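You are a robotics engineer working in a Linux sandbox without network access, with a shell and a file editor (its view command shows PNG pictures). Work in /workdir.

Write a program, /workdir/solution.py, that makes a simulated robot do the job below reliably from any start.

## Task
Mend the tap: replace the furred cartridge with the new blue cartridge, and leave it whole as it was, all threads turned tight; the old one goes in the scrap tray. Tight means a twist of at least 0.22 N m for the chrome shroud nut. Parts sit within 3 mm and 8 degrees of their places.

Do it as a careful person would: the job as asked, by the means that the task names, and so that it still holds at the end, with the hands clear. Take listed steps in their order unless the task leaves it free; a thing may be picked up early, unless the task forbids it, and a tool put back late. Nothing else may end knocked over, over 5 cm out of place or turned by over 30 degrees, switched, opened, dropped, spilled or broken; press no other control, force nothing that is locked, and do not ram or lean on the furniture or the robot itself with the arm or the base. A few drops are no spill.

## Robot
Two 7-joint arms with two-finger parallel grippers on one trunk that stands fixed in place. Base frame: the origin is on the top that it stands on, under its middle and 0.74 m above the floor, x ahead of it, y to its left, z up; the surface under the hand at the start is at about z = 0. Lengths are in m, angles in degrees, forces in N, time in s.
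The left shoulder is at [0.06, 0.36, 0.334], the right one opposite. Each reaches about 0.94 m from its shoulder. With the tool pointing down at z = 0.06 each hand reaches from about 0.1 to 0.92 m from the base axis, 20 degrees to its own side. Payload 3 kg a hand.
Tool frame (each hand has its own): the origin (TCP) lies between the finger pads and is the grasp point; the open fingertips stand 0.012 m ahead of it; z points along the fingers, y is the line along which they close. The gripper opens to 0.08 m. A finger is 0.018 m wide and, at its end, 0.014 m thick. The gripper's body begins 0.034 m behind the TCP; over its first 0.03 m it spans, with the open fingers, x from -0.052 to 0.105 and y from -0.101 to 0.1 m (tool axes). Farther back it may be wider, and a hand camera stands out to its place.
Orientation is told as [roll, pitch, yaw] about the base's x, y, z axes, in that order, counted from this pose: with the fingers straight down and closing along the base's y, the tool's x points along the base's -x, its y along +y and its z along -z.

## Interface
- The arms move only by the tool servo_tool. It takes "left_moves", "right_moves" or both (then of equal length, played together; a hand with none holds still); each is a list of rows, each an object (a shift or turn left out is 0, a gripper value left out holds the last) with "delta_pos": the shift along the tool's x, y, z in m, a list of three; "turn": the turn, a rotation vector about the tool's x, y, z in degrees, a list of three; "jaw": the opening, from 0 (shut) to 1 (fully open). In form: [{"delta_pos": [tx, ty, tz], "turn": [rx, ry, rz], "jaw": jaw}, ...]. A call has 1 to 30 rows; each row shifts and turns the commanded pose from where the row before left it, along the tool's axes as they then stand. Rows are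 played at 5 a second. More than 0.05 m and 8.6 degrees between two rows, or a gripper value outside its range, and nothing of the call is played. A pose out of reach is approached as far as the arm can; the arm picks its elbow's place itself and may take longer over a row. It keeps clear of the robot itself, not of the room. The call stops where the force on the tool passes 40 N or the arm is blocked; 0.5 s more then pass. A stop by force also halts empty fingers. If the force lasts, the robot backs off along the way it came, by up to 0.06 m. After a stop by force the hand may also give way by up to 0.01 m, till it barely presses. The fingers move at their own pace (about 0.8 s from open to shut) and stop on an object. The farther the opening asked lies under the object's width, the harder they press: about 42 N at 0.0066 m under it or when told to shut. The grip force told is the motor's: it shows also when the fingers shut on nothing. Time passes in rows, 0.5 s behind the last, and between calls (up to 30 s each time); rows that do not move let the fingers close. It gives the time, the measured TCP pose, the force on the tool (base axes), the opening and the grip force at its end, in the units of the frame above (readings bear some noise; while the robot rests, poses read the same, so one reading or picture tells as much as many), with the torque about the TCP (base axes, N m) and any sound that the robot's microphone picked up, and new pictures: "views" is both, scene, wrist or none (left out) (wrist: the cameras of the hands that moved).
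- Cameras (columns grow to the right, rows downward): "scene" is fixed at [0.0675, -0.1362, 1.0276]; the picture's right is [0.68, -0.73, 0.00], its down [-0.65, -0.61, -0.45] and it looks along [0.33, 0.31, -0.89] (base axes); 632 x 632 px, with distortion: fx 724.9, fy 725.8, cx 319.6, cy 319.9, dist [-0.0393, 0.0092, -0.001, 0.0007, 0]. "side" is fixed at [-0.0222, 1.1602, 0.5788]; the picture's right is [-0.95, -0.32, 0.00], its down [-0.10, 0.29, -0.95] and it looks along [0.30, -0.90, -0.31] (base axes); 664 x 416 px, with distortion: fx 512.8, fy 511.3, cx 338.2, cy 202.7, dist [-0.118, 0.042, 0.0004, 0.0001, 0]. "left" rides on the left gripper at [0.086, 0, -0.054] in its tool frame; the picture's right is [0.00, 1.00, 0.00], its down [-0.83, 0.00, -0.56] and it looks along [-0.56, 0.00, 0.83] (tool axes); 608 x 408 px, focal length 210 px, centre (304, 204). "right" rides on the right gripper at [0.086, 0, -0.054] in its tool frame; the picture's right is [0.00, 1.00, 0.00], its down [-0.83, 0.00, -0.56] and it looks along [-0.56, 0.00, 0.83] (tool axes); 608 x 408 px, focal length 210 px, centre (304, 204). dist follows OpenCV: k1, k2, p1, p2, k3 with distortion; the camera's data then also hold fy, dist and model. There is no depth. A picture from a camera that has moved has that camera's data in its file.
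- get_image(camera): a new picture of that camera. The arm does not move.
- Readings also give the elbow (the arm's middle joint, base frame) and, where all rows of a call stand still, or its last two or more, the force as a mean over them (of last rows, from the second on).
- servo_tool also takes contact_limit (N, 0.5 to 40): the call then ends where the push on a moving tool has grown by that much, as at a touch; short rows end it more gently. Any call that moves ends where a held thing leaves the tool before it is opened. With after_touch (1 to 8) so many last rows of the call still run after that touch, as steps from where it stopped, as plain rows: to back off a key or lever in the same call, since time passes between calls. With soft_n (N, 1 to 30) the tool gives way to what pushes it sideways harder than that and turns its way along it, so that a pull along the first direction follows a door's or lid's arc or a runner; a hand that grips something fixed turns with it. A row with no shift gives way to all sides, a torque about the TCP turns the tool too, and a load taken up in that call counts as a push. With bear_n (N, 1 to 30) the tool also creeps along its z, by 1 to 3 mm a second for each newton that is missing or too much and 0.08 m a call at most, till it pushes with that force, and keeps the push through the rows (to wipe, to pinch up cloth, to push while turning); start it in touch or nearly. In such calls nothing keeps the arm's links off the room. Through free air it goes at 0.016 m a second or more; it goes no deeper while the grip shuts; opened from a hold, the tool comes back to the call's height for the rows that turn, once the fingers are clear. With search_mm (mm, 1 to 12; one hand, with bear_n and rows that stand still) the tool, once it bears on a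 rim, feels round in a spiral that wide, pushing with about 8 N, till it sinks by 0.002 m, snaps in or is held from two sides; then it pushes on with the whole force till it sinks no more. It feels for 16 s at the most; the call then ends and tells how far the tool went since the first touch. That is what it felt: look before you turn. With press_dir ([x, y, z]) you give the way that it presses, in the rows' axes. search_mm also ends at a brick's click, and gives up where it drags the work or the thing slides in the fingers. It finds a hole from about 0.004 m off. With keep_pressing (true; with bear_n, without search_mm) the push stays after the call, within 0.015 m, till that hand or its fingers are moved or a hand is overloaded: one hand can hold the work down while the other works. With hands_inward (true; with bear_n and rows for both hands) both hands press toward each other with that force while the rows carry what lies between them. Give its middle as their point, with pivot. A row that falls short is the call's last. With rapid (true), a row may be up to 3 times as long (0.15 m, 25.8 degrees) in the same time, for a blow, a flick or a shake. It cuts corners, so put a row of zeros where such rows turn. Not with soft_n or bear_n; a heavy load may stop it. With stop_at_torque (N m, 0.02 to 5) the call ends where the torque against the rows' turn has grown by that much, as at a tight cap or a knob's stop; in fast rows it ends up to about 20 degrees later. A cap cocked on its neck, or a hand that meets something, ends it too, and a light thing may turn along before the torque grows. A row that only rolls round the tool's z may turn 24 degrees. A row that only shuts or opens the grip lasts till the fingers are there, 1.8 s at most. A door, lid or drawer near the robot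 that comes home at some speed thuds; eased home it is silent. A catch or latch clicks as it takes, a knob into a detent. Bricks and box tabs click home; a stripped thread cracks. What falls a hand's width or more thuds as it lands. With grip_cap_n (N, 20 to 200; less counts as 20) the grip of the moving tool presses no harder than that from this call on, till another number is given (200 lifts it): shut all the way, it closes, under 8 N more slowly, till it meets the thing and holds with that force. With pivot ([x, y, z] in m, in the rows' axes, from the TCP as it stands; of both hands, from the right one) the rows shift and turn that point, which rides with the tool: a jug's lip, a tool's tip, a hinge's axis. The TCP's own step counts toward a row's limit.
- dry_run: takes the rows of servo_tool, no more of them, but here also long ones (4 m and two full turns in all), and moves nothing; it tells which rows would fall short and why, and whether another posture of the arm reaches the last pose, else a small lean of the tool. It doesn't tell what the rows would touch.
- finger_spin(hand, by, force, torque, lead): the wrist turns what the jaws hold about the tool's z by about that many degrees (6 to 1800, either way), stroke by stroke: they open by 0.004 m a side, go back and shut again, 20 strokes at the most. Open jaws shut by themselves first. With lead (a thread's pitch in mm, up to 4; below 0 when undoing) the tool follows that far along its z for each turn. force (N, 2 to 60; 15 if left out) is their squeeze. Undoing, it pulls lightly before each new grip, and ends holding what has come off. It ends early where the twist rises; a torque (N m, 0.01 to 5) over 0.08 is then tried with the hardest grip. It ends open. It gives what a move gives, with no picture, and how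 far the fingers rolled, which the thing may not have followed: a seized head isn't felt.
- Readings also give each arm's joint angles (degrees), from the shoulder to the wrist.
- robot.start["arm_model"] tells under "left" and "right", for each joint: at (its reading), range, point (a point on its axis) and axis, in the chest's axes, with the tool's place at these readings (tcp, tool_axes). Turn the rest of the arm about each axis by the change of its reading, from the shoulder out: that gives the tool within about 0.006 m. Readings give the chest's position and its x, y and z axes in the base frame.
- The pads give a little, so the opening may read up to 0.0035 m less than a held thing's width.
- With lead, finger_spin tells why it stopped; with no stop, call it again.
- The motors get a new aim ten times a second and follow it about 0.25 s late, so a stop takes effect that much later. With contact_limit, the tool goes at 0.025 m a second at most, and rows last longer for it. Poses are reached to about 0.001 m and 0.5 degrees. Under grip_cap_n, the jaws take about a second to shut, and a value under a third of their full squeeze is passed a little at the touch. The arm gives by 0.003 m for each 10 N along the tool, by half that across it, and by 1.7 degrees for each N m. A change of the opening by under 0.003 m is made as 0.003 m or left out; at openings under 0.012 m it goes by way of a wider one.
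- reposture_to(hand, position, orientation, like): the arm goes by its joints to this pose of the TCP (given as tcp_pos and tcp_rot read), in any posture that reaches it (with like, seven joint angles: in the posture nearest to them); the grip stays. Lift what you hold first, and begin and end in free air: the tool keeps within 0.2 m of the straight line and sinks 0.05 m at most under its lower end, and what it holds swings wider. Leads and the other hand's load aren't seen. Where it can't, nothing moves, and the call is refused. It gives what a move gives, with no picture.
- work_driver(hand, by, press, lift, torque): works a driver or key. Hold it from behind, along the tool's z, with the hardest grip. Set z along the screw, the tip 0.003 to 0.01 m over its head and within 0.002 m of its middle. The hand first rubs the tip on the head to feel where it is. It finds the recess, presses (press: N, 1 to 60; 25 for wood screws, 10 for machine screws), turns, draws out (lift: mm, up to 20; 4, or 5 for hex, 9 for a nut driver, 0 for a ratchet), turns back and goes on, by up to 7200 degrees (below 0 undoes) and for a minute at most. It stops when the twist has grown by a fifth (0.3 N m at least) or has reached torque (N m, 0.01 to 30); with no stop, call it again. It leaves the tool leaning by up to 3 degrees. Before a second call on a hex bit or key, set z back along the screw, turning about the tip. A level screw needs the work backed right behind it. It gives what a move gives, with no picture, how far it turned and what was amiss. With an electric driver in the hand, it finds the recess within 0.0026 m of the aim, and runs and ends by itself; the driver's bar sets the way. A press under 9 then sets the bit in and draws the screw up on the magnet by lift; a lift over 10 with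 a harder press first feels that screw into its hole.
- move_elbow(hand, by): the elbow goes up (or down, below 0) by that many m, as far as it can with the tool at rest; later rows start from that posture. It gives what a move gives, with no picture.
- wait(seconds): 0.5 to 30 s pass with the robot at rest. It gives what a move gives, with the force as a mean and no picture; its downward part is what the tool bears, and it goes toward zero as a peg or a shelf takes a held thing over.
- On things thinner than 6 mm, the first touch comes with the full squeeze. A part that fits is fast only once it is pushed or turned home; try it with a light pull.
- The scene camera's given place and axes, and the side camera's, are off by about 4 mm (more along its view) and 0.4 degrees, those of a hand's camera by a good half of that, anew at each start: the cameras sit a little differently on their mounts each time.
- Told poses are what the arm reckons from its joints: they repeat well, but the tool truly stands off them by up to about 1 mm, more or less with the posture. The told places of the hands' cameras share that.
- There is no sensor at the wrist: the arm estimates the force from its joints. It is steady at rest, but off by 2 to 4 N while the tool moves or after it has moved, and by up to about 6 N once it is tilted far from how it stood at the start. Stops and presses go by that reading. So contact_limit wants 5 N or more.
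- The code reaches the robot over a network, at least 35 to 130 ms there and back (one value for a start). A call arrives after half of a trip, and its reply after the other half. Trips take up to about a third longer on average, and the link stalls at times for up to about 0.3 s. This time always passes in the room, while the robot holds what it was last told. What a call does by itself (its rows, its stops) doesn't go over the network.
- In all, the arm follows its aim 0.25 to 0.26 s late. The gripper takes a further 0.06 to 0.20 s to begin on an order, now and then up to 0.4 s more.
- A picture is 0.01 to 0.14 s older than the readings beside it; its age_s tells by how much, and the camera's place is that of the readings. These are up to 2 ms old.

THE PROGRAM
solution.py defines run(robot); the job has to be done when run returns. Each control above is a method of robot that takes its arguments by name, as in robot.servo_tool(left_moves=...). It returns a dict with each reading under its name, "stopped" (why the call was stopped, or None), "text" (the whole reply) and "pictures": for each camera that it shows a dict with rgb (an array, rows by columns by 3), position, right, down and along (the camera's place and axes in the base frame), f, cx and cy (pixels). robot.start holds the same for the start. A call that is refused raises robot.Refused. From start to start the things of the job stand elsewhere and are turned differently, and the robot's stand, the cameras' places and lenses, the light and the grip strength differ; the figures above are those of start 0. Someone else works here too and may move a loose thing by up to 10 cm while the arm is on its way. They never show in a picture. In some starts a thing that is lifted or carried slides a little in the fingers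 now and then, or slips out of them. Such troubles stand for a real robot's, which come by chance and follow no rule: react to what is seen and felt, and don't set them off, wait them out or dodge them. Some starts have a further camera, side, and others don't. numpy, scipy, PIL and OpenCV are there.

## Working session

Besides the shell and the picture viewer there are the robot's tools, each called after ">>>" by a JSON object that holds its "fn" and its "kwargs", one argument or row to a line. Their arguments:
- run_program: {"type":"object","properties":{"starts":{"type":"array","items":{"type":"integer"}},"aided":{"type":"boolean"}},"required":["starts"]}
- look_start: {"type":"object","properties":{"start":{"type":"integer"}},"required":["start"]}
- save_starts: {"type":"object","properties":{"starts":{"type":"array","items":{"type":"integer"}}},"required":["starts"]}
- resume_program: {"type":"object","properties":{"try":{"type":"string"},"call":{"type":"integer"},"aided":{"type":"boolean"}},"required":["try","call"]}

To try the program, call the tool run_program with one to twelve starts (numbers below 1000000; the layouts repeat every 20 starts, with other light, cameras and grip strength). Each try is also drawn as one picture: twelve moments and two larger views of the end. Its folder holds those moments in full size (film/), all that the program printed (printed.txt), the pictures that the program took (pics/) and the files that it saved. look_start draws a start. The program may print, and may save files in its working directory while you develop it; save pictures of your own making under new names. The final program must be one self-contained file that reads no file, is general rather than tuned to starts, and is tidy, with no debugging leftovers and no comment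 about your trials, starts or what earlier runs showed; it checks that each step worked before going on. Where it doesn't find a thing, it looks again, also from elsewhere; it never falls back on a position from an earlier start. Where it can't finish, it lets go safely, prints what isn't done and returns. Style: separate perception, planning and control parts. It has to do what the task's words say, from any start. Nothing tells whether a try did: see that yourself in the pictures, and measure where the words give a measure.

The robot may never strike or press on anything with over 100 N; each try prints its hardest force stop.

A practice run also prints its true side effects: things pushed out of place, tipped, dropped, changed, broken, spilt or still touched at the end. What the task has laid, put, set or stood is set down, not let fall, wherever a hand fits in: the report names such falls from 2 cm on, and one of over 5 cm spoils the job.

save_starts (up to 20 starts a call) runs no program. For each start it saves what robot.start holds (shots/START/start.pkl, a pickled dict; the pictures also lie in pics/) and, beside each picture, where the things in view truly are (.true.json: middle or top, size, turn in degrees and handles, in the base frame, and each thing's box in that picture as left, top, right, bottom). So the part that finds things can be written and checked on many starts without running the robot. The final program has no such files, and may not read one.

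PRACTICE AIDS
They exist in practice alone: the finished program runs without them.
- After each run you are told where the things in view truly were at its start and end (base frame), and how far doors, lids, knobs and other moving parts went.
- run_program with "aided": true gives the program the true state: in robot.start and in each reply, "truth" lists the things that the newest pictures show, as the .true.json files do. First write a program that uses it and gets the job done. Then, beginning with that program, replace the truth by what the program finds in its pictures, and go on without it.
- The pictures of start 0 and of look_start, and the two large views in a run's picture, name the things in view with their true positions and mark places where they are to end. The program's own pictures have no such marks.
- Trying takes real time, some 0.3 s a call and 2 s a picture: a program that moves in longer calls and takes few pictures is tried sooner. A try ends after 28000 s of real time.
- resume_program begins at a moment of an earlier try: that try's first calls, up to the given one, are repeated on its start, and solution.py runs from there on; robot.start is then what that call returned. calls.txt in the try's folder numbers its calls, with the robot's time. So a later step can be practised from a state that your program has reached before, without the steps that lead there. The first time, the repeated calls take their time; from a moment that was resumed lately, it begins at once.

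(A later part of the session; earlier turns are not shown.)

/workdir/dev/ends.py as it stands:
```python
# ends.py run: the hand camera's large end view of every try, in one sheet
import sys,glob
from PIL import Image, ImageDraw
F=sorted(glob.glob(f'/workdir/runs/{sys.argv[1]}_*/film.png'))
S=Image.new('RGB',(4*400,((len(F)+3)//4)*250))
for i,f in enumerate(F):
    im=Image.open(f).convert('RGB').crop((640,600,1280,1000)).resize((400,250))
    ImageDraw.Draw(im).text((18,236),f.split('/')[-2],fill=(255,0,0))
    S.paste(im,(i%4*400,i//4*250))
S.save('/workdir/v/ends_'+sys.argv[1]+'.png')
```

```bash
cd /workdir; sed -n 1290,1660p solution.py
```

```text
    def __init__(self, robot):
        self.left, self.arm = Arm(robot, "left"), Arm(robot, "right")
        self.lookout = Lookout(self.arm)
        self.first_lobe = None                  # heading of a lobe of the head as it was found
        self.turned = defaultdict(float)        # how far each part has been turned since it was found

    @property
    def layout(self):
        return self.lookout.layout

    # ---- taking and setting down

    def take_loose(self, part, pose, views, grasp):
        arm, hold = self.arm, Hold.of(part, pose, grasp)
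        arm.open(hold.opening)
        arm.travel(grasp.shifted(HOVER * UP), self.layout.heights())
        seen = find_again(part, views + [self.lookout.view(ALL_ROWS)], pose)
        if seen is None:
            arm.barred.append(grasp)
            raise Mishap(f"the {part.name} isn't where it was")
        arm.reach_round(part, grasp.shifted(seen.centre - pose.centre))
        arm.shut_on(hold)
        self.layout.lift(part)
        arm.hold = Hold.of(part, seen, arm.stance)
        arm.rise(arm.height + 0.02, step=0.005)

    def take_from_tap(self, part, pose, views):
        arm, layout, hold = self.arm, self.layout, Hold.from_above(part)
        grasp = Stance(pose.centre + part.grip * UP, grip_yaw(part, pose, views, -90 if part is NUT else 0))
        arm.open(hold.opening)
        arm.travel(grasp.shifted(HOVER * UP), layout.heights())
        arm.reach_round(part, grasp)
        arm.shut_on(hold)
        if part is NUT and not (pose.centre[2] > NUT.seat + 0.003 and arm.pulls_free()):
            self.unscrew()
        layout.lift(part)
        arm.hold = hold
        if not arm.go(arm.aim.at_height(self.over_tap(part)), step=0.003):
            arm.open()
            raise Mishap(f"the {part.name} doesn't come off")

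    def over_tap(self, part):
        """The height of the hand at which the held part is well clear of the tap."""
        return self.layout.top + part.half + part.grip + 0.02

    def set_down(self, stance):
        """Lower the held part until it touches and let go; tells whether it is then seen to rest there."""
        arm, hold = self.arm, self.arm.hold
        arm.travel(stance.shifted(0.025 * UP), self.layout.heights())
        if not arm.feel_down(stance.at[2], 0.014) or arm.height > stance.at[2] + 0.018:
            raise Mishap(f"the {hold.part.name} doesn't come to rest there")
        pose, touch = hold.settled(stance), arm.aim
        hold = replace(hold, offset=(hold.pose(stance).centre - touch.at) @ touch.axes)
        arm.open()
        self.layout.lay(hold.part, pose)
        for _ in range(4):
            arm.rise(stance.at[2] + HOVER)
            view = self.lookout.view(ALL_ROWS)
            rests = find_again(hold.part, [view], pose) is not None
            if rests or not self.lookout.clings(hold, view):
                return rests
            arm.rock(touch)
        raise Mishap(f"the {hold.part.name} clings to a finger")

    def park(self):
        arm, part = self.arm, self.arm.hold.part
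        stances = (stance for _, tilt in resting_tilts(arm.hold)
                   for stance, _ in islice(plan_parking(arm.hold, tilt, self.layout, arm.aim.yaw), 15))
        stance = arm.first_in_reach(stances, self.layout.heights())
        if stance is None:
            raise Mishap(f"there is no room for the {part.name}")
        if not self.set_down(stance):
            raise Mishap(f"the {part.name} didn't stay where it was set down")

    def rake(self, part, pose):
        """Lower the open fingers round a cramped part's top, and push it into the open with one of them."""
        arm, heights = self.arm, self.layout.heights()
        for start, end, freed in islice(plan_rakes(part, pose, self.layout), 40):
            if arm.reaches([start, end], heights):
                break
        else:
            raise Cramped(f"the {part.name} can't be taken where it is")
        arm.open(RAKE_OPENING)
        arm.travel(start.shifted(0.025 * UP), heights)
        arm.reach_round(part, start)
        if arm.go(end, step=0.005, contact_limit=10):
            self.layout.lay(part, freed)
        else:
            arm.barred.append(start)
        arm.rise(start.at[2] + HOVER)

    def move(self, part, pose, views):
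        """Set the loose part down on a free spot, nearer to upright if need be; tells whether there was a way."""
        heights, yaw = self.layout.heights(), grip_yaw(part, pose, views)
        for grasp, parkings in plan_moves(part, pose, self.layout, yaw):
            for stance, following in islice(parkings, 8):
                if self.arm.reaches([grasp, stance, following], heights):
                    self.take_loose(part, pose, views, grasp)
                    self.set_down(stance)
                    self.turned[part] += stance.yaw - grasp.yaw
                    return True
                if not self.arm.reaches([grasp], heights):
                    break
        return False

    def make_room(self, part, pose):
        """Take away a neighbour of the cramped part, or else push the part itself free."""
        for other in self.layout.parts_near(pose.centre, PARKING_GAP - 0.005):
            if other not in (part, OLD) and self.move(other, *self.lookout.locate(other)):
                return
        self.rake(part, pose)

    def make_ready(self, part):
        """Get the part upright where the hand can take it from above; gives its pose, views and that grasp."""
        for _ in range(6):
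            pose, views = self.lookout.locate(part)
            if part in self.layout.stack:
                return pose, views, None
            if pose.lean < 10:
                heights = self.layout.heights(without=part)
                grasps = plan_grasps(part, pose, heights, grip_yaw(part, pose, views), tilts=[0])
                grasp = self.arm.first_in_reach(grasps, heights)
                if grasp:
                    return pose, views, grasp
            if not self.move(part, pose, views):
                self.make_room(part, pose)
        raise Mishap(f"the {part.name} doesn't get upright")

    # ---- work on the tap

    def regrip(self, gripped, z, turn):
        """Let go of the nut, which was gripped in that stance, and wind the hand back for the next stroke.

        Half a turn swings an off-centre hand across the nut's axis, so the axis lies midway.
        """
        arm = self.arm
        axis = at_height((gripped.at + arm.stance.at) / 2, z)
        yaw = mid_yaw(axis) + turn
        yaw += wrap(arm.stance.yaw - yaw, NUT_LOBE)
        arm.open()
        arm.roll(yaw - arm.aim.yaw)
        arm.resync()
        arm.go(Stance(axis, yaw))

    def unscrew(self):
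        """Turn the gripped nut back, half a turn a stroke, until it follows a light pull."""
        arm, gripped, z = self.arm, self.arm.stance, self.arm.aim.at[2]
        for _ in range(12):
            if not arm.roll(180, THREAD_PITCH / 2):
                raise Mishap("the shroud nut doesn't turn")
            if arm.pulls_free():
                return
            z += THREAD_PITCH / 2
            self.regrip(gripped, z, -90)
            arm.shut_on(NUT_HOLD)
            gripped = arm.stance
        raise Mishap("the shroud nut doesn't come free")

    def seat(self, yaw):
        """Lower the held part onto the tap, feeling for its place if it lands on a rim."""
        arm, layout, hold, part = self.arm, self.layout, self.arm.hold, self.arm.hold.part
        goal = Stance(at_height(layout.tap, part.seat + part.proud) - attitude(yaw, 0) @ hold.offset, yaw)
        arm.travel(goal.at_height(self.over_tap(part)), layout.heights())
        if not arm.feel_down(goal.at[2], 0.004):
            raise Mishap(f"the {part.name} finds nothing to rest on")
        if arm.height > goal.at[2] + 0.0025:
            arm.servo([{}] * 10, bear_n=9, search_mm=4)
            arm.resync()
        excess = arm.height - goal.at[2]
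        if excess > 0.0025:
            slide = fit_slide(part, self.lookout.view(ALL_ROWS), hold.pose(arm.stance).centre)
            if excess > slide + 0.003:
                raise Mishap(f"the {part.name} doesn't go onto the tap")
        arm.open()
        layout.mount(part)
        arm.rise(SAFE_HEIGHT)

    def touch_top(self):
        """Rest the fingertips on the tap's top part, astride the spindle; gives how far it stands proud."""
        arm, layout = self.arm, self.layout
        goal = Stance(at_height(layout.tap, layout.stack[-1].shoulder + FINGER_TIP), mid_yaw(layout.tap))
        arm.open(0.02)
        arm.travel(goal.shifted(0.03 * UP), layout.heights())
        if not arm.feel_down(goal.at[2], 0.005):
            part = layout.stack.pop()
            raise Mishap(f"the {part.name} isn't on the tap")
        return arm.height - goal.at[2]

    def wring(self, idle):
        """Turn on in small steps; tells whether the twist got to TIGHT and stayed there."""
        arm, firm = self.arm, 0
        while firm < 2 and arm.aim.yaw > mid_yaw(arm.aim.at) - 145 and arm.roll(-2):
            firm = firm + 1 if arm.read("wrist_torque")[2] - idle > TIGHT else 0
        return firm == 2

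    # ---- the steps

    def get_ready(self):
        self.left.rise(LEFT_REST.at[2])
        self.arm.rise(SURVEY_HEIGHT)
        if not self.left.go(LEFT_REST):
            raise Mishap("the left hand doesn't get out of the way")
        self.left.reposture(LEFT_POSTURE)
        self.first_lobe = self.lookout.get_bearings()

    def stand_ready(self):
        self.lookout.survey()
        self.make_ready(NEW)

    def take_off(self, part):
        self.lookout.survey()
        pose, views = self.lookout.locate(part)
        if part in self.layout.stack:
            self.take_from_tap(part, pose, views)
            yaw = self.arm.aim.yaw
            self.park()
            self.turned[part] += self.arm.aim.yaw - yaw
            return
        with suppress(Cramped):             # there will be more room by the time it is needed
            self.make_ready(part)
        if part in self.layout.stack:
            raise Mishap(f"the {part.name} is back on the tap")

    def scrap(self):
        arm, layout = self.arm, self.layout
        self.lookout.survey()
        self.lookout.sight_tray()
        pose, views = self.lookout.locate(OLD)
        if OLD in layout.stack:
            self.take_from_tap(OLD, pose, views)
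        else:
            heights = layout.heights(without=OLD)
            grasp = arm.first_in_reach(plan_any_grasps(OLD, pose, heights, mid_yaw(pose.centre)), heights)
            if grasp is None and layout.in_tray(OLD):
                return
            if grasp is None:
                self.make_room(OLD, pose)
                raise Mishap("the furred cartridge had to be freed first")
            self.take_loose(OLD, pose, views, grasp)
        stance = arm.first_in_reach(plan_scrapping(arm.hold, layout), layout.heights())
        if stance is None:
            raise Mishap("the tray is out of reach")
        if not self.set_down(stance):
            self.lookout.locate(OLD)
        self.lookout.sight_tray()
        if not layout.in_tray(OLD):
            raise Mishap("the furred cartridge isn't in the tray")

    def put_on(self, part):
        arm, yaw = self.arm, mid_yaw(self.layout.tap)
        if not self.layout.set_aside(part):
            self.make_ready(part)           # it may be caught on the tap and hide it
        if self.layout.set_aside(part):
            self.lookout.sight_tap()
        pose, views, grasp = self.make_ready(part)
        if grasp is None:
            self.take_from_tap(part, pose, views)
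        else:
            self.take_loose(part, pose, views, grasp)
        if part is HEAD:
            lobe = 360 / HEAD.lobes
            turned = self.turned[HEAD] + wrap(lobe_yaw(HEAD, views, pose) - self.first_lobe - self.turned[HEAD], lobe)
            yaw = unwound(arm.aim.yaw - turned, self.layout.tap)
            yaw -= lobe * np.trunc((yaw - mid_yaw(self.layout.tap)) / 150)
        self.seat(yaw)
        self.turned[part] = 0.0
        if self.touch_top() > part.proud + 0.0025:
            raise Mishap(f"the {part.name} stands proud")

    def tighten(self):
        """Screw the nut down, half a turn a stroke, until two strokes running end tight."""
        arm = self.arm
        pose, views = self.lookout.sight_tap()
        start = Stance(at_height(pose.centre, NUT.seat + NUT.proud + 0.006), grip_yaw(NUT, pose, views, 90))
        arm.open(NUT_HOLD.opening)
        arm.travel(start.shifted(HOVER * UP), self.layout.heights())
        arm.reach_round(NUT, start)
        was_tight = False
        for _ in range(13):
            idle = arm.read("wrist_torque")[2]
            arm.shut_on(NUT_HOLD)
            gripped = arm.stance
            tight = not arm.roll(-180, -THREAD_PITCH, 6.0, stop_at_torque=0.35) and self.wring(idle)
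            if tight and was_tight and gripped.yaw - arm.stance.yaw < 40:
                break
            was_tight = tight
            self.regrip(gripped, start.at[2], 90)
        else:
            raise Mishap("the shroud nut doesn't get tight")
        twist = arm.read("wrist_torque")[2] - idle
        arm.open()
        arm.rise(SAFE_HEIGHT)
        if self.touch_top() > 0.0025:
            raise Mishap("the shroud nut is tight before it is home")
        print(f"The shroud nut took a twist of {twist:.2f} N m.")

    def press_head(self):
        arm = self.arm
        self.touch_top()
        for _ in range(12):
            if not arm.servo([{"delta_pos": [0, 0, 0.0015]}, {}]) or "snap" in arm.reply["text"]:
                break
        snapped = "snap" in arm.reply["text"]
        arm.resync()
        arm.rise(SAFE_HEIGHT)
        if not snapped and self.touch_top() > 0.0008:
            raise Mishap("the head doesn't snap home")

    def look_over(self):
        self.lookout.sight_tap()
        self.lookout.survey()
        self.lookout.locate(OLD)
        if not self.layout.in_tray(OLD):
            self.scrap()
        self.arm.rise(SAFE_HEIGHT)

    def recover(self):
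        """Let go of what is fast, set down what is loose, get clear, and see how things lie."""
        arm = self.arm
        self.lookout.swing = wrap(self.lookout.swing + 25, 80)
        self.lookout.mishap_at = arm.stance.at
        with suppress(Mishap):
            if arm.hold is None:
                arm.open()
            arm.rise(SAFE_HEIGHT, step=0.01)
            if arm.hold:
                self.park()
        if arm.hold:
            with suppress(Mishap):
                arm.feel_down(0.0, 0.0)
        with suppress(Mishap):
            arm.open()
            arm.rise(SAFE_HEIGHT)
            self.lookout.review()
            arm.rise(SAFE_HEIGHT)

    def attempt(self, step):
        for _ in range(ATTEMPTS):
            try:
                step()
                return True
            except Mishap as mishap:
                print(f"Trying again: {mishap}.")
                self.recover()
        return False

    def mend(self):
        steps = [("find the tap", self.get_ready),
                 ("stand the blue cartridge ready", self.stand_ready),
                 ("take the head off", lambda: self.take_off(HEAD)),
                 ("take the shroud nut off", lambda: self.take_off(NUT)),
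                 ("put the furred cartridge in the tray", self.scrap),
                 ("put the blue cartridge in", lambda: self.put_on(NEW)),
                 ("put the shroud nut on", lambda: self.put_on(NUT)),
                 ("tighten the shroud nut", self.tighten),
                 ("put the head on", lambda: self.put_on(HEAD)),
                 ("press the head home", self.press_head),
                 ("look the work over", self.look_over)]
        for done, (_, step) in enumerate(steps):
            if not self.attempt(step):
                print("Not done: " + "; ".join(name for name, _ in steps[done:]) + ".")
                return
        print("The tap is mended.")


def run(robot):
    Fitter(robot).mend()
```

```bash
cd /workdir; cat dev/cl.py | head -30; python3 dev/cl.py 077_start282 255 470 2>&1 | cut -c1-170 | head -230
```

```text
import sys
run, a, b = sys.argv[1], int(sys.argv[2]), int(sys.argv[3])
t0 = 0; out = []
for l in (l.split() for l in open(f'/workdir/runs/{run}/calls.txt')):
    t = float(l[1]); k = {'servo_tool': 's', 'dry_run': 'd', 'get_image': 'I', 'reposture_to': 'R'}[l[3]]
    if a <= int(l[0]) <= b: out.append((f'[{l[0]}@{t:.0f}]' if int(l[0]) % 5 == 0 else '') + (k + f'{t - t0:.1f}' if k in 'sR' else k))
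    t0 = t
print(' '.join(out))
[255@473]s2.4 s1.0 s1.7 s2.7 s0.8 [260@480]s0.7 s0.8 s0.8 s0.8 s0.8 [265@484]s0.8 s0.7 s0.8 s0.8 s0.8 [270@488]s0.8 s0.8 s0.7 s0.8 s0.8 [275@492]s0.8 s0.8 s0.7 s0.8 s0.8 
```

```bash
cd /workdir; wc -l runs/077_start282/calls.txt; python3 dev/cl.py 077_start282 200 495 2>&1 | fold -w 200; echo; python3 dev/cl.py 077_start283 200 345 | fold -w 200
```

```text
491 runs/077_start282/calls.txt
[200@345]d s4.0 I d s6.4 [205@355]I d s3.3 I d [210@364]s4.8 I d s1.2 s4.8 [215@372]I s3.5 s1.7 s1.8 s4.6 [220@390]s5.7 s1.5 s1.0 s1.8 s1.2 [225@397]s2.2 s2.9 s1.1 d s4.0 [230@406]I d s6.4 I s1.3 [235
@416]s2.1 s3.2 s1.6 s6.6 s1.6 [240@431]s2.5 s1.0 s1.7 s8.1 s1.7 [245@446]s2.4 s0.9 s1.7 s7.4 s1.4 [250@460]s2.4 s1.0 s1.6 s6.6 s1.6 [255@473]s2.4 s1.0 s1.7 s2.7 s0.8 [260@480]s0.7 s0.8 s0.8 s0.8 s0.8 
[265@484]s0.8 s0.7 s0.8 s0.8 s0.8 [270@488]s0.8 s0.8 s0.7 s0.8 s0.8 [275@492]s0.8 s0.8 s0.7 s0.8 s0.8 [280@496]s0.8 s0.8 s0.7 s0.8 s0.8 [285@500]s0.8 s0.8 s0.7 s0.8 s1.0 [290@504]s0.8 s0.8 s0.7 s0.8 s
0.8 [295@508]s0.8 s0.8 s0.8 s0.7 s0.8 [300@512]s0.9 s0.9 s0.8 s0.8 s0.7 [305@516]s0.8 s0.8 s0.8 s0.8 s0.7 [310@519]s0.8 s1.0 s0.7 s1.6 s0.8 [315@525]s1.5 s0.8 s0.8 s0.8 s0.7 [320@529]s0.8 s0.8 s0.8 s0
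.8 s0.7 [325@533]s0.8 s0.8 s0.8 s0.7 s0.8 [330@537]s0.8 s0.8 s0.8 s0.7 s0.8 [335@541]s0.8 s0.8 s0.7 s0.8 s0.8 [340@544]s0.8 s0.8 s0.8 s0.8 s0.7 [345@548]s0.8 s0.8 s0.8 s0.7 s0.8 [350@552]s0.8 s0.8 s0.
8 s0.7 s0.8 [355@556]s0.8 s0.8 s0.8 s0.7 s2.0 [360@564]s3.2 s0.9 s1.7 s1.6 s0.7 [365@569]s0.8 s0.8 s0.8 s0.8 s0.8 [370@573]s0.7 s0.8 s0.8 s0.8 s0.8 [375@577]s0.7 s0.8 s0.8 s0.8 s0.8 [380@581]s0.7 s0.8
 s0.9 s0.8 s0.8 [385@585]s0.7 s0.8 s0.8 s0.8 s0.8 [390@589]s0.7 s0.8 s0.8 s0.8 s0.8 [395@593]s0.8 s0.8 s0.8 s0.7 s0.8 [400@597]s0.8 s0.8 s0.8 s0.7 s0.8 [405@601]s0.8 s0.8 s0.8 s0.7 s0.8 [410@605]s0.8 
s0.8 s0.7 s0.8 s0.8 [415@609]s0.8 s0.8 s0.8 s0.8 s0.8 [420@612]s0.7 s1.2 s2.0 s1.0 s1.7 [425@619]s1.0 s0.7 s0.8 s0.8 s1.2 [430@625]s1.8 s1.4 s3.7 s3.4 d [435@637]s4.0 I d s6.4 I [440@644]d s3.2 I d s5
.0 [445@653]I d s1.2 s2.4 I [450@662]s3.5 s1.2 s1.8 s4.0 s2.9 [455@673]s1.2 s3.0 s1.0 s1.3 s1.4 [460@685]s5.1 s3.5 s1.9 s3.3 s1.0 [465@695]s1.0 s1.0 s0.9 s1.0 s1.2 [470@700]d s3.9 I d s6.4 [475@710]I 
d s3.2 I d [480@718]s4.2 I d s4.2 I [485@723]d s3.6 I d s4.7 [490@732]I s3.0

[200@344]d s4.0 I d s6.3 [205@354]I d s3.2 I d [210@363]s5.0 I d s1.3 s2.4 [215@369]I s3.5 s1.4 s1.8 s4.2 [220@386]s6.0 s0.9 s1.7 s1.2 s2.0 [225@394]s3.1 s1.1 d s4.0 I [230@400]d s6.4 I s1.3 s6.3 [235
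@417]s3.4 s1.6 s6.6 s1.6 s2.3 [240@430]s1.0 s1.6 s8.6 s1.3 s2.4 [245@445]s0.9 s1.7 s6.5 s1.6 s2.3 [250@458]s1.0 s1.6 s6.6 s1.6 s2.5 [255@472]s1.0 s1.4 s6.9 s1.7 s2.3 [260@485]s1.0 s1.6 s7.0 s1.5 s2.6 
[265@498]s0.9 s1.7 s1.0 s0.8 s0.7 [270@504]s0.8 s0.9 s1.0 s0.9 s1.6 [275@509]s0.8 s0.8 s0.7 s1.0 s1.7 [280@514]s1.4 s4.4 s3.4 d s3.9 [285@526]I d s6.3 I d [290@536]s3.1 I d s4.9 I [295@543]d s1.2 s3.8
 I s3.5 [300@553]s1.6 s1.8 s3.6 s3.8 s0.9 [305@564]s1.4 s1.3 s1.8 s3.6 s1.8 [310@576]s3.4 s1.0 s0.9 s1.0 s0.9 [315@581]s1.0 s0.9 s1.0 s1.1 d [320@588]s3.9 I d s6.3 I [325@595]d s3.4 I d s3.9 [330@602]
I d s4.1 I d [335@610]s3.4 I d s4.9 I [340@619]s3.0
```

>>> {"fn": "run_program", "kwargs": {
  "starts": [290,331,292,293,294,295,296,297,298,299]
}}

```text
start 290: the program ran to its end; ended at 722 s after 401 calls; force stops 0; side effects: none; picture: runs/078_start290/film.png
truly, at the start (base frame, m): blue cartridge middle [0.222, 0.321, 0.042], turned -162.0 degrees; chrome shroud nut middle [0.335, 0.17, 0.104], turned -90.0 degrees; white tap head middle [0.335, 0.17, 0.137], turned -90.0 degrees; scrap top [0.365, 0.375, 0.016], turned -90.0 degrees; pillar tap leaflet middle [0.554, 0.272, 0.133], turned -91.0 degrees; scrap tray middle [0.365, 0.375, 0.023], turned -90.0 degrees; yellow t-shirt middle [0.387, -0.095, 0.022], its own corners (two of the hem, then the upper outer ends) [[0.337, -0.118, 0.003], [0.391, -0.089, 0.002], [0.419, -0.157, 0.001], [0.343, 0.02, 0.002]], the middle of its top edge [0.432, -0.06, 0.002], 22% lying open; pillar tap body middle [0.307, 0.17, 0.057], turned -90.0 degrees; tap parts board middle [0.305, 0.265, 0.006], turned -90.0 degrees
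truly, at the end (base frame, m): blue cartridge middle [0.336, 0.17, 0.108], turned -173.0 degrees; chrome shroud nut middle [0.335, 0.17, 0.104], turned 17.0 degrees; white tap head middle [0.335, 0.17, 0.137], turned -90.0 degrees; furred cartridge middle [0.346, 0.345, 0.046], turned -85.0 degrees; scrap top [0.365, 0.375, 0.016], turned -90.0 degrees; scrap tray middle [0.365, 0.375, 0.023], turned -90.0 degrees; tap parts board middle [0.305, 0.265, 0.006], turned -90.0 degrees; pillar tap body middle [0.307, 0.17, 0.057], turned -90.0 degrees; pillar tap leaflet middle [0.554, 0.272, 0.133], turned -91.0 degrees
The shroud nut took a twist of 0.77 N m.
Trying again: the head isn't where it was.
The tap is mended.

start 331: the program ran to its end; ended at 1100 s after 683 calls; force stops 0; side effects: none; picture: runs/078_start331/film.png
truly, at the start (base frame, m): blue cartridge middle [0.173, 0.065, 0.014], turned -91.0 degrees; chrome shroud nut middle [0.385, -0.03, 0.104], turned -90.0 degrees; white tap head middle [0.385, -0.03, 0.137], turned -90.0 degrees; scrap top [0.351, 0.149, 0.016], turned -178.0 degrees; yellow t-shirt middle [0.437, -0.295, 0.022], its own corners (two of the hem, then the upper outer ends) [[0.387, -0.318, 0.003], [0.441, -0.289, 0.002], [0.469, -0.357, 0.001], [0.393, -0.18, 0.002]], the middle of its top edge [0.482, -0.26, 0.002], 22% lying open; pillar tap leaflet middle [0.604, 0.076, 0.133], turned -90.0 degrees; pillar tap body middle [0.357, -0.03, 0.057], turned -90.0 degrees; scrap tray middle [0.351, 0.149, 0.023], turned -178.0 degrees
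truly, at the end (base frame, m): blue cartridge middle [0.386, -0.029, 0.108], turned -42.0 degrees; chrome shroud nut middle [0.386, -0.03, 0.104], turned -3.0 degrees; white tap head middle [0.386, -0.03, 0.137], turned -90.0 degrees; furred cartridge middle [0.352, 0.148, 0.046], turned -82.0 degrees; scrap top [0.351, 0.149, 0.016], turned -178.0 degrees; scrap tray middle [0.351, 0.149, 0.023], turned -178.0 degrees; tap parts board middle [0.355, 0.065, 0.006], turned -90.0 degrees; pillar tap body middle [0.358, -0.029, 0.057], turned -90.0 degrees; pillar tap leaflet middle [0.604, 0.076, 0.133], turned -90.0 degrees
Trying again: the blue cartridge slipped out of the fingers.
Trying again: the blue cartridge isn't where it was.
Trying again: the head slipped out of the fingers.
Trying again: the blue cartridge slipped out of the fingers.
The shroud nut took a twist of 1.10 N m.
The tap is mended.

start 292: the program ran to its end; ended at 785 s after 453 calls; force stops 0; side effects: none; picture: runs/078_start292/film.png
truly, at the start (base frame, m): blue cartridge middle [0.171, 0.087, 0.014], turned -94.0 degrees; chrome shroud nut middle [0.385, -0.03, 0.104], turned -90.0 degrees; white tap head middle [0.385, -0.03, 0.137], turned -90.0 degrees; scrap top [0.382, 0.155, 0.016], turned -13.0 degrees; pillar tap leaflet middle [0.605, 0.09, 0.133], turned -90.0 degrees; yellow t-shirt middle [0.437, -0.295, 0.022], its own corners (two of the hem, then the upper outer ends) [[0.386, -0.318, 0.003], [0.441, -0.289, 0.002], [0.469, -0.357, 0.001], [0.393, -0.18, 0.002]], the middle of its top edge [0.482, -0.26, 0.002], 22% lying open; scrap tray middle [0.382, 0.155, 0.023], turned -13.0 degrees; pillar tap body middle [0.357, -0.03, 0.057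], turned -90.0 degrees
truly, at the end (base frame, m): blue cartridge middle [0.385, -0.03, 0.108], turned -98.0 degrees; chrome shroud nut middle [0.385, -0.029, 0.104], turned 54.0 degrees; white tap head middle [0.385, -0.029, 0.137], turned -90.0 degrees; furred cartridge middle [0.382, 0.155, 0.046], turned -78.0 degrees; scrap top [0.382, 0.155, 0.016], turned -13.0 degrees; scrap tray middle [0.382, 0.155, 0.023], turned -13.0 degrees; tap parts board middle [0.355, 0.065, 0.006], turned -90.0 degrees; pillar tap body middle [0.357, -0.029, 0.057], turned -90.0 degrees; pillar tap leaflet middle [0.605, 0.09, 0.133], turned -90.0 degrees
Trying again: the blue cartridge slipped out of the fingers.
The shroud nut took a twist of 0.98 N m.
The tap is mended.

start 293: the program ran to its end; ended at 734 s after 433 calls; force stops 0; side effects: none; picture: runs/078_start293/film.png
truly, at the start (base frame, m): blue cartridge middle [0.238, 0.058, 0.042], turned -165.0 degrees; chrome shroud nut middle [0.385, -0.03, 0.104], turned -90.0 degrees; white tap head middle [0.385, -0.03, 0.137], turned -90.0 degrees; scrap top [0.415, 0.175, 0.016], turned -90.0 degrees; pillar tap leaflet middle [0.613, 0.068, 0.133], turned -89.0 degrees; yellow t-shirt middle [0.437, -0.295, 0.022], its own corners (two of the hem, then the upper outer ends) [[0.386, -0.318, 0.003], [0.441, -0.289, 0.002], [0.469, -0.357, 0.001], [0.393, -0.18, 0.002]], the middle of its top edge [0.482, -0.26, 0.002], 22% lying open; scrap tray middle [0.415, 0.175, 0.023], turned -90.0 degrees; pillar tap body middle [0.357, -0.03, 0.057], turned -90.0 degrees; tap parts board middle [0.355, 0.065, 0.006], turned -90.0 degrees
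truly, at the end (base frame, m): blue cartridge middle [0.386, -0.029, 0.108], turned 173.0 degrees; chrome shroud nut middle [0.386, -0.029, 0.104], turned 57.0 degrees; white tap head middle [0.386, -0.029, 0.137], turned -91.0 degrees; furred cartridge middle [0.417, 0.177, 0.046], turned -79.0 degrees; scrap top [0.415, 0.175, 0.016], turned -90.0 degrees; scrap tray middle [0.415, 0.175, 0.023], turned -90.0 degrees; pillar tap leaflet middle [0.613, 0.068, 0.133], turned -89.0 degrees; tap parts board middle [0.355, 0.065, 0.006], turned -90.0 degrees; pillar tap body middle [0.358, -0.029, 0.057], turned -90.0 degrees
truly, parts that move: radiator bleed knob turns from 0 (shut) to 180 (open) degrees: -0 at the start, -0 to -0 on the way, -0 at the end
The shroud nut took a twist of 1.15 N m.
The tap is mended.

start 294: the program ran to its end; ended at 674 s after 416 calls; force stops 0; side effects: none; picture: runs/078_start294/film.png
truly, at the start (base frame, m): blue cartridge middle [0.258, 0.231, 0.042], turned -99.0 degrees; chrome shroud nut middle [0.385, 0.12, 0.104], turned -90.0 degrees; white tap head middle [0.385, 0.12, 0.137], turned -90.0 degrees; scrap top [0.415, 0.325, 0.016], turned -90.0 degrees; pillar tap leaflet middle [0.61, 0.194, 0.133], turned -93.0 degrees; pillar tap body middle [0.357, 0.12, 0.057], turned -90.0 degrees; yellow t-shirt middle [0.437, -0.145, 0.022], its own corners (two of the hem, then the upper outer ends) [[0.386, -0.168, 0.003], [0.441, -0.139, 0.002], [0.469, -0.207, 0.001], [0.393, -0.03, 0.002]], the middle of its top edge [0.482, -0.11, 0.002], 22% lying open; tap parts board middle [0.355, 0.215, 0.006], turned -90.0 degrees; scrap tray middle [0.415, 0.325, 0.023], turned -90.0 degrees
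truly, at the end (base frame, m): blue cartridge middle [0.386, 0.12, 0.108], turned -115.0 degrees; chrome shroud nut middle [0.385, 0.12, 0.104], turned -23.0 degrees; white tap head middle [0.385, 0.12, 0.137], turned -89.0 degrees; furred cartridge middle [0.407, 0.317, 0.046], turned -83.0 degrees; scrap top [0.415, 0.325, 0.016], turned -90.0 degrees; scrap tray middle [0.415, 0.325, 0.023], turned -90.0 degrees; tap parts board middle [0.355, 0.215, 0.006], turned -90.0 degrees; pillar tap body middle [0.357, 0.121, 0.057], turned -90.0 degrees; pillar tap leaflet middle [0.61, 0.194, 0.133], turned -93.0 degrees
The shroud nut took a twist of 0.90 N m.
The tap is mended.

start 295: the program ran to its end; ended at 1062 s after 608 calls; force stops 0; side effects: none; picture: runs/078_start295/film.png
truly, at the start (base frame, m): blue cartridge middle [0.24, 0.274, 0.042], turned 103.0 degrees; chrome shroud nut middle [0.385, 0.07, 0.104], turned -90.0 degrees; white tap head middle [0.385, 0.07, 0.137], turned -90.0 degrees; scrap top [0.354, 0.233, 0.016], turned 103.0 degrees; pillar tap leaflet middle [0.605, 0.19, 0.133], turned -90.0 degrees; yellow t-shirt middle [0.437, -0.195, 0.022], its own corners (two of the hem, then the upper outer ends) [[0.387, -0.218, 0.003], [0.441, -0.189, 0.002], [0.469, -0.257, 0.001], [0.393, -0.08, 0.002]], the middle of its top edge [0.482, -0.16, 0.002], 22% lying open; pillar tap body middle [0.357, 0.07, 0.057], turned -90.0 degrees; scrap tray middle [0.354, 0.233, 0.023], turned 103.0 degrees
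truly, at the end (base frame, m): blue cartridge middle [0.386, 0.071, 0.108], turned 87.0 degrees; chrome shroud nut middle [0.386, 0.071, 0.104], turned 156.0 degrees; white tap head middle [0.386, 0.071, 0.137], turned -88.0 degrees; furred cartridge middle [0.356, 0.233, 0.046], turned -80.0 degrees; scrap top [0.354, 0.233, 0.016], turned 103.0 degrees; scrap tray middle [0.354, 0.233, 0.023], turned 103.0 degrees; tap parts board middle [0.355, 0.165, 0.006], turned -90.0 degrees; pillar tap body middle [0.358, 0.071, 0.057], turned -90.0 degrees; pillar tap leaflet middle [0.605, 0.19, 0.133], turned -90.0 degrees
Trying again: the blue cartridge slipped out of the fingers.
Trying again: the head slipped out of the fingers.
Trying again: the shroud nut slipped out of the fingers.
Trying again: the fingers met something on their way to the shroud nut.
Trying again: the shroud nut slipped out of the fingers.
The shroud nut took a twist of 0.97 N m.
The tap is mended.

start 296: the program ran to its end; ended at 652 s after 348 calls; force stops 0; side effects: none; picture: runs/078_start296/film.png
truly, at the start (base frame, m): blue cartridge middle [0.24, 0.168, 0.042], turned -143.0 degrees; chrome shroud nut middle [0.385, 0.12, 0.104], turned -90.0 degrees; white tap head middle [0.385, 0.12, 0.137], turned -90.0 degrees; scrap top [0.38, 0.292, 0.016], turned -85.0 degrees; pillar tap leaflet middle [0.608, 0.213, 0.133], turned -88.0 degrees; pillar tap body middle [0.357, 0.12, 0.057], turned -90.0 degrees; yellow t-shirt middle [0.437, -0.145, 0.022], its own corners (two of the hem, then the upper outer ends) [[0.387, -0.168, 0.003], [0.441, -0.139, 0.002], [0.469, -0.207, 0.001], [0.393, -0.03, 0.002]], the middle of its top edge [0.482, -0.11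, 0.002], 22% lying open; scrap tray middle [0.38, 0.292, 0.023], turned -85.0 degrees; tap parts board middle [0.355, 0.215, 0.006], turned -90.0 degrees
truly, at the end (base frame, m): blue cartridge middle [0.385, 0.121, 0.108], turned -159.0 degrees; chrome shroud nut middle [0.385, 0.12, 0.104], turned 38.0 degrees; white tap head middle [0.385, 0.12, 0.137], turned -89.0 degrees; furred cartridge middle [0.38, 0.292, 0.046], turned -82.0 degrees; scrap top [0.38, 0.292, 0.016], turned -85.0 degrees; scrap tray middle [0.38, 0.292, 0.023], turned -85.0 degrees; tap parts board middle [0.355, 0.215, 0.006], turned -90.0 degrees; pillar tap leaflet middle [0.608, 0.213, 0.133], turned -88.0 degrees; pillar tap body middle [0.357, 0.121, 0.057], turned -90.0 degrees
The shroud nut took a twist of 0.98 N m.
The tap is mended.

start 297: the program ran to its end; ended at 653 s after 391 calls; force stops 0; side effects: none; picture: runs/078_start297/film.png
truly, at the start (base frame, m): blue cartridge middle [0.285, 0.075, 0.042], turned -4.0 degrees; chrome shroud nut middle [0.385, -0.03, 0.104], turned -90.0 degrees; white tap head middle [0.385, -0.03, 0.137], turned -90.0 degrees; scrap top [0.415, 0.175, 0.016], turned -90.0 degrees; pillar tap leaflet middle [0.605, 0.09, 0.133], turned -90.0 degrees; scrap tray middle [0.415, 0.175, 0.023], turned -90.0 degrees; tap parts board middle [0.355, 0.065, 0.006], turned -90.0 degrees; yellow t-shirt middle [0.437, -0.295, 0.022], its own corners (two of the hem, then the upper outer ends) [[0.386, -0.318, 0.003], [0.441, -0.289, 0.002], [0.469, -0.357, 0.001], [0.393, -0.18, 0.002]], the middle of its top edge [0.482, -0.26, 0.002], 22% lying open; pillar tap body middle [0.357, -0.03, 0.057], turned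 -90.0 degrees
truly, at the end (base frame, m): blue cartridge middle [0.385, -0.031, 0.108], turned -21.0 degrees; chrome shroud nut middle [0.385, -0.03, 0.104], turned -3.0 degrees; white tap head middle [0.385, -0.03, 0.137], turned -91.0 degrees; furred cartridge middle [0.417, 0.175, 0.046], turned -79.0 degrees; scrap top [0.415, 0.175, 0.016], turned -90.0 degrees; scrap tray middle [0.415, 0.175, 0.023], turned -90.0 degrees; pillar tap leaflet middle [0.605, 0.09, 0.133], turned -90.0 degrees; tap parts board middle [0.355, 0.065, 0.006], turned -90.0 degrees; pillar tap body middle [0.357, -0.03, 0.057], turned -90.0 degrees
The shroud nut took a twist of 0.96 N m.
The tap is mended.

start 298: the program ran to its end; ended at 780 s after 431 calls; force stops 0; side effects: none; picture: runs/078_start298/film.png
truly, at the start (base frame, m): blue cartridge middle [0.186, 0.09, 0.014], turned -87.0 degrees; chrome shroud nut middle [0.385, -0.03, 0.104], turned -90.0 degrees; white tap head middle [0.385, -0.03, 0.137], turned -90.0 degrees; scrap top [0.393, 0.141, 0.016], turned -138.0 degrees; yellow t-shirt middle [0.437, -0.295, 0.022], its own corners (two of the hem, then the upper outer ends) [[0.387, -0.318, 0.003], [0.441, -0.289, 0.002], [0.469, -0.357, 0.001], [0.393, -0.18, 0.002]], the middle of its top edge [0.482, -0.26, 0.002], 22% lying open; pillar tap leaflet middle [0.613, 0.099, 0.133], turned -92.0 degrees; pillar tap body middle [0.357, -0.03, 0.057], turned -90.0 degrees
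truly, at the end (base frame, m): blue cartridge middle [0.386, -0.029, 0.108], turned 20.0 degrees; chrome shroud nut middle [0.385, -0.029, 0.104], turned 28.0 degrees; white tap head middle [0.385, -0.029, 0.137], turned -92.0 degrees; furred cartridge middle [0.393, 0.142, 0.046], turned -79.0 degrees; scrap top [0.393, 0.142, 0.016], turned -138.0 degrees; scrap tray middle [0.393, 0.142, 0.023], turned -138.0 degrees; tap parts board middle [0.355, 0.065, 0.006], turned -90.0 degrees; pillar tap body middle [0.357, -0.029, 0.057], turned -90.0 degrees; pillar tap leaflet middle [0.613, 0.099, 0.133], turned -92.0 degrees
Trying again: the shroud nut isn't where it was.
The shroud nut took a twist of 0.84 N m.
The tap is mended.

start 299: the program ran to its end; ended at 907 s after 503 calls; force stops 0; side effects: none; picture: runs/078_start299/film.png
truly, at the start (base frame, m): blue cartridge middle [0.182, 0.223, 0.042], turned -3.0 degrees; chrome shroud nut middle [0.335, 0.12, 0.104], turned -90.0 degrees; white tap head middle [0.335, 0.12, 0.137], turned -90.0 degrees; scrap top [0.365, 0.325, 0.016], turned -90.0 degrees; scrap tray middle [0.365, 0.325, 0.023], turned -90.0 degrees; pillar tap leaflet middle [0.563, 0.234, 0.133], turned -87.0 degrees; pillar tap body middle [0.307, 0.12, 0.057], turned -90.0 degrees; yellow t-shirt middle [0.387, -0.145, 0.022], its own corners (two of the hem, then the upper outer ends) [[0.337, -0.168, 0.003], [0.391, -0.139, 0.002], [0.419, -0.207, 0.001], [0.343, -0.03, 0.002]], the middle of its top edge [0.432, -0.11, 0.002], 22% lying open
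truly, at the end (base frame, m): blue cartridge middle [0.335, 0.121, 0.108], turned -125.0 degrees; chrome shroud nut middle [0.335, 0.12, 0.104], turned -80.0 degrees; white tap head middle [0.335, 0.12, 0.137], turned -90.0 degrees; furred cartridge middle [0.365, 0.326, 0.046], turned -82.0 degrees; scrap top [0.365, 0.325, 0.016], turned -90.0 degrees; scrap tray middle [0.365, 0.325, 0.023], turned -90.0 degrees; pillar tap leaflet middle [0.563, 0.234, 0.133], turned -87.0 degrees; tap parts board middle [0.305, 0.215, 0.006], turned -90.0 degrees; pillar tap body middle [0.307, 0.12, 0.057], turned -90.0 degrees
truly, parts that move: radiator bleed knob turns from 0 (shut) to 180 (open) degrees: -0 at the start, -0 to -0 on the way, -0 at the end
Trying again: the blue cartridge slipped out of the fingers.
Trying again: the shroud nut slipped out of the fingers.
The shroud nut took a twist of 1.02 N m.
The tap is mended.
```

```bash
cd /workdir; python3 dev/ends.py 078; cmp solution.py dev/keep/solution_077.py && echo same; grep -h "slipped" runs/07[78]_*/printed.txt | sort | uniq -c; grep -l "slipped" runs/07[78]_*/printed.txt; grep -h twist runs/07[78]_*/printed.txt | awk '{print $8}' | sort -n | tr '\n' ' '; echo; grep -H "Trying" runs/07[78]_*/printed.txt | grep -v slipped; ls runs/078_start295
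```

```text
same
      8 Trying again: the blue cartridge slipped out of the fingers.
      2 Trying again: the head slipped out of the fingers.
      3 Trying again: the shroud nut slipped out of the fingers.
runs/077_start280/printed.txt
runs/077_start281/printed.txt
runs/078_start292/printed.txt
runs/078_start295/printed.txt
runs/078_start299/printed.txt
runs/078_start331/printed.txt
0.57 0.70 0.77 0.78 0.79 0.80 0.81 0.84 0.90 0.92 0.95 0.96 0.97 0.97 0.98 0.98 0.98 1.02 1.10 1.15 
runs/077_start286/printed.txt:Trying again: the head isn't where it was.
runs/078_start290/printed.txt:Trying again: the head isn't where it was.
runs/078_start295/printed.txt:Trying again: the fingers met something on their way to the shroud nut.
runs/078_start298/printed.txt:Trying again: the shroud nut isn't where it was.
runs/078_start331/printed.txt:Trying again: the blue cartridge isn't where it was.
calls.txt
film
film.png
pics
printed.txt
solution.py
```

View /workdir/runs/078_start295/film.png

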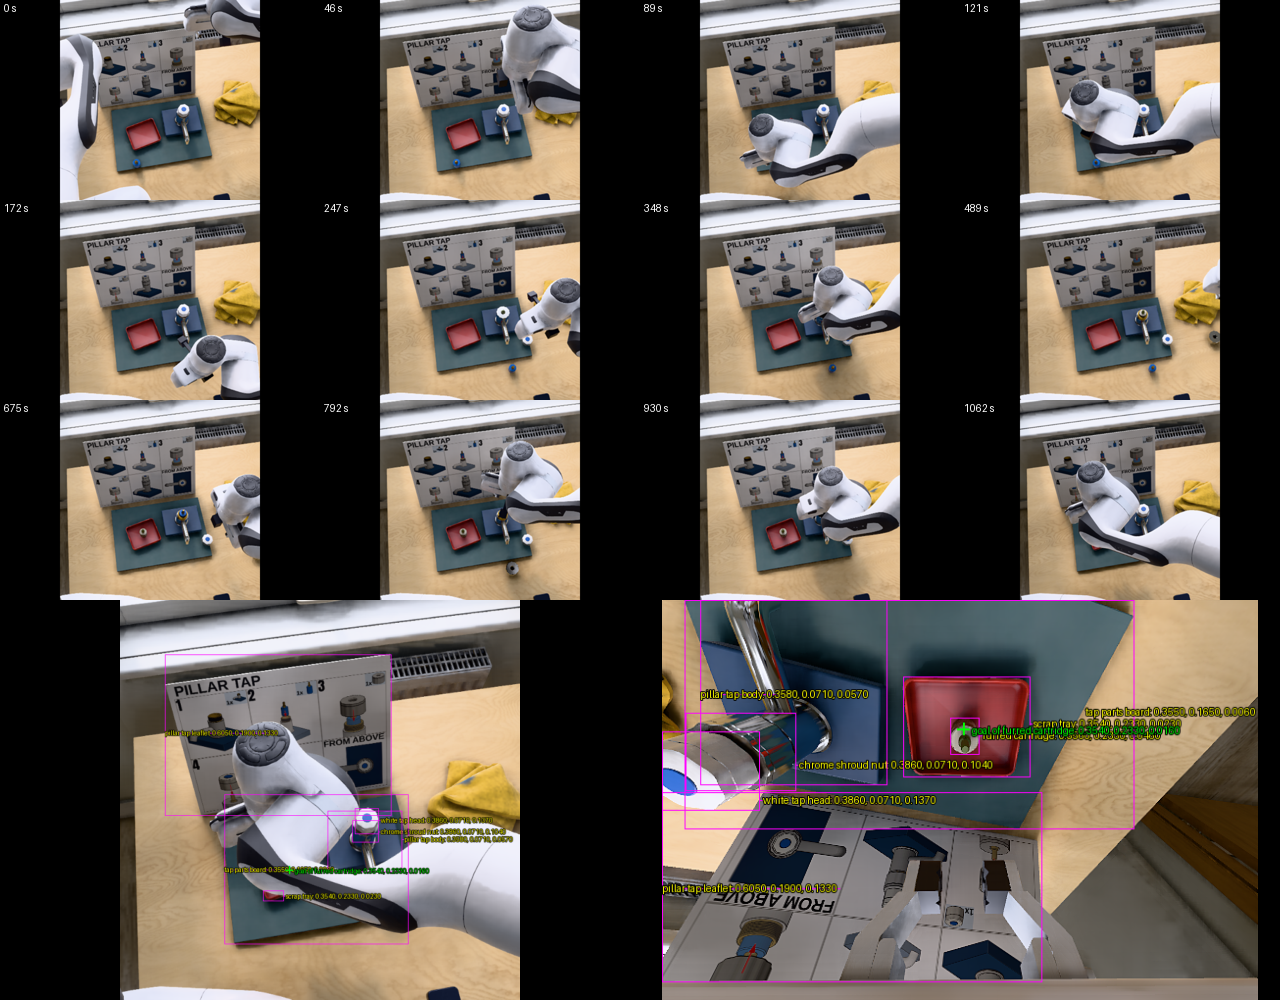

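View /workdir/v/ends_078.png

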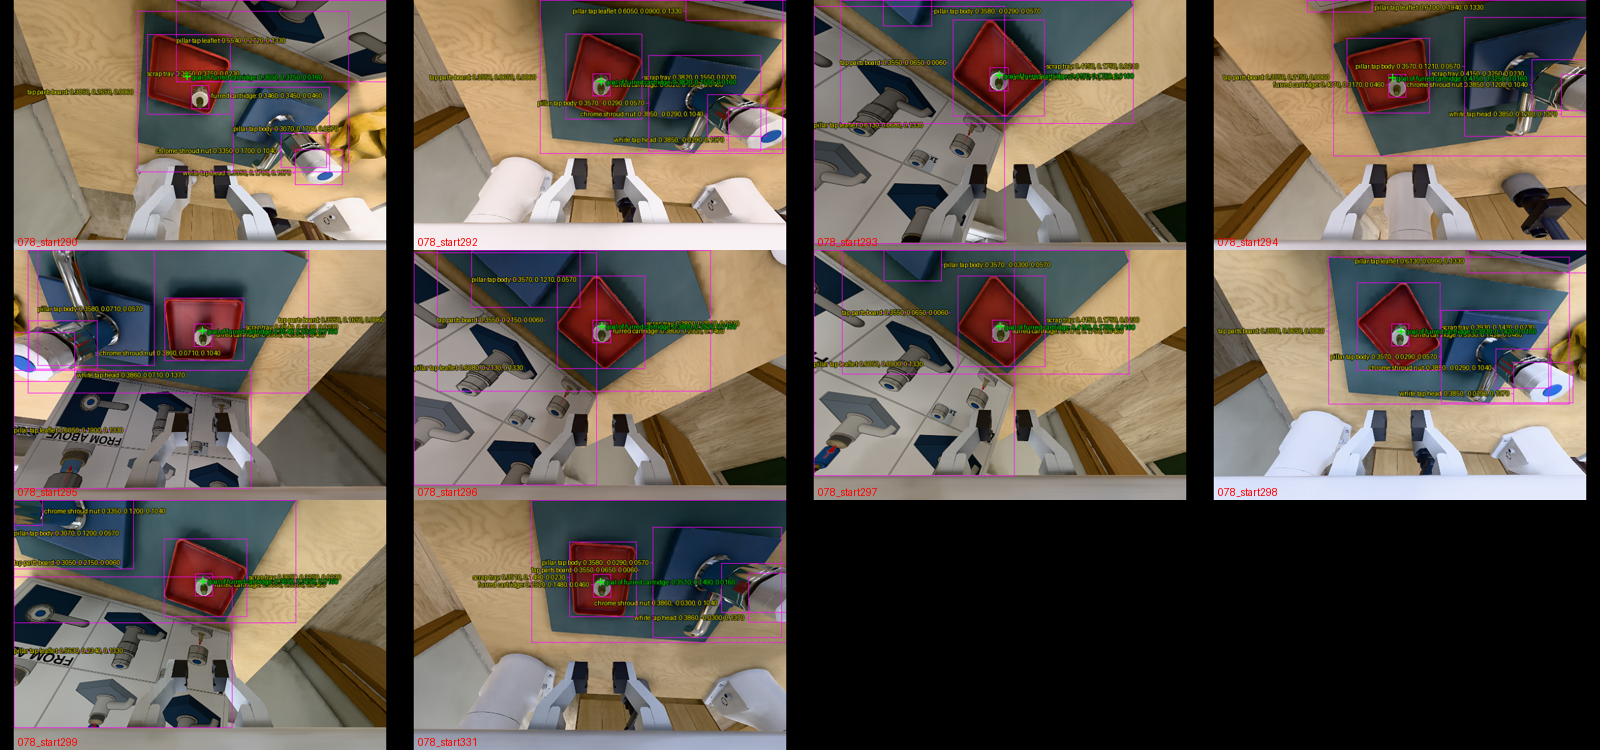

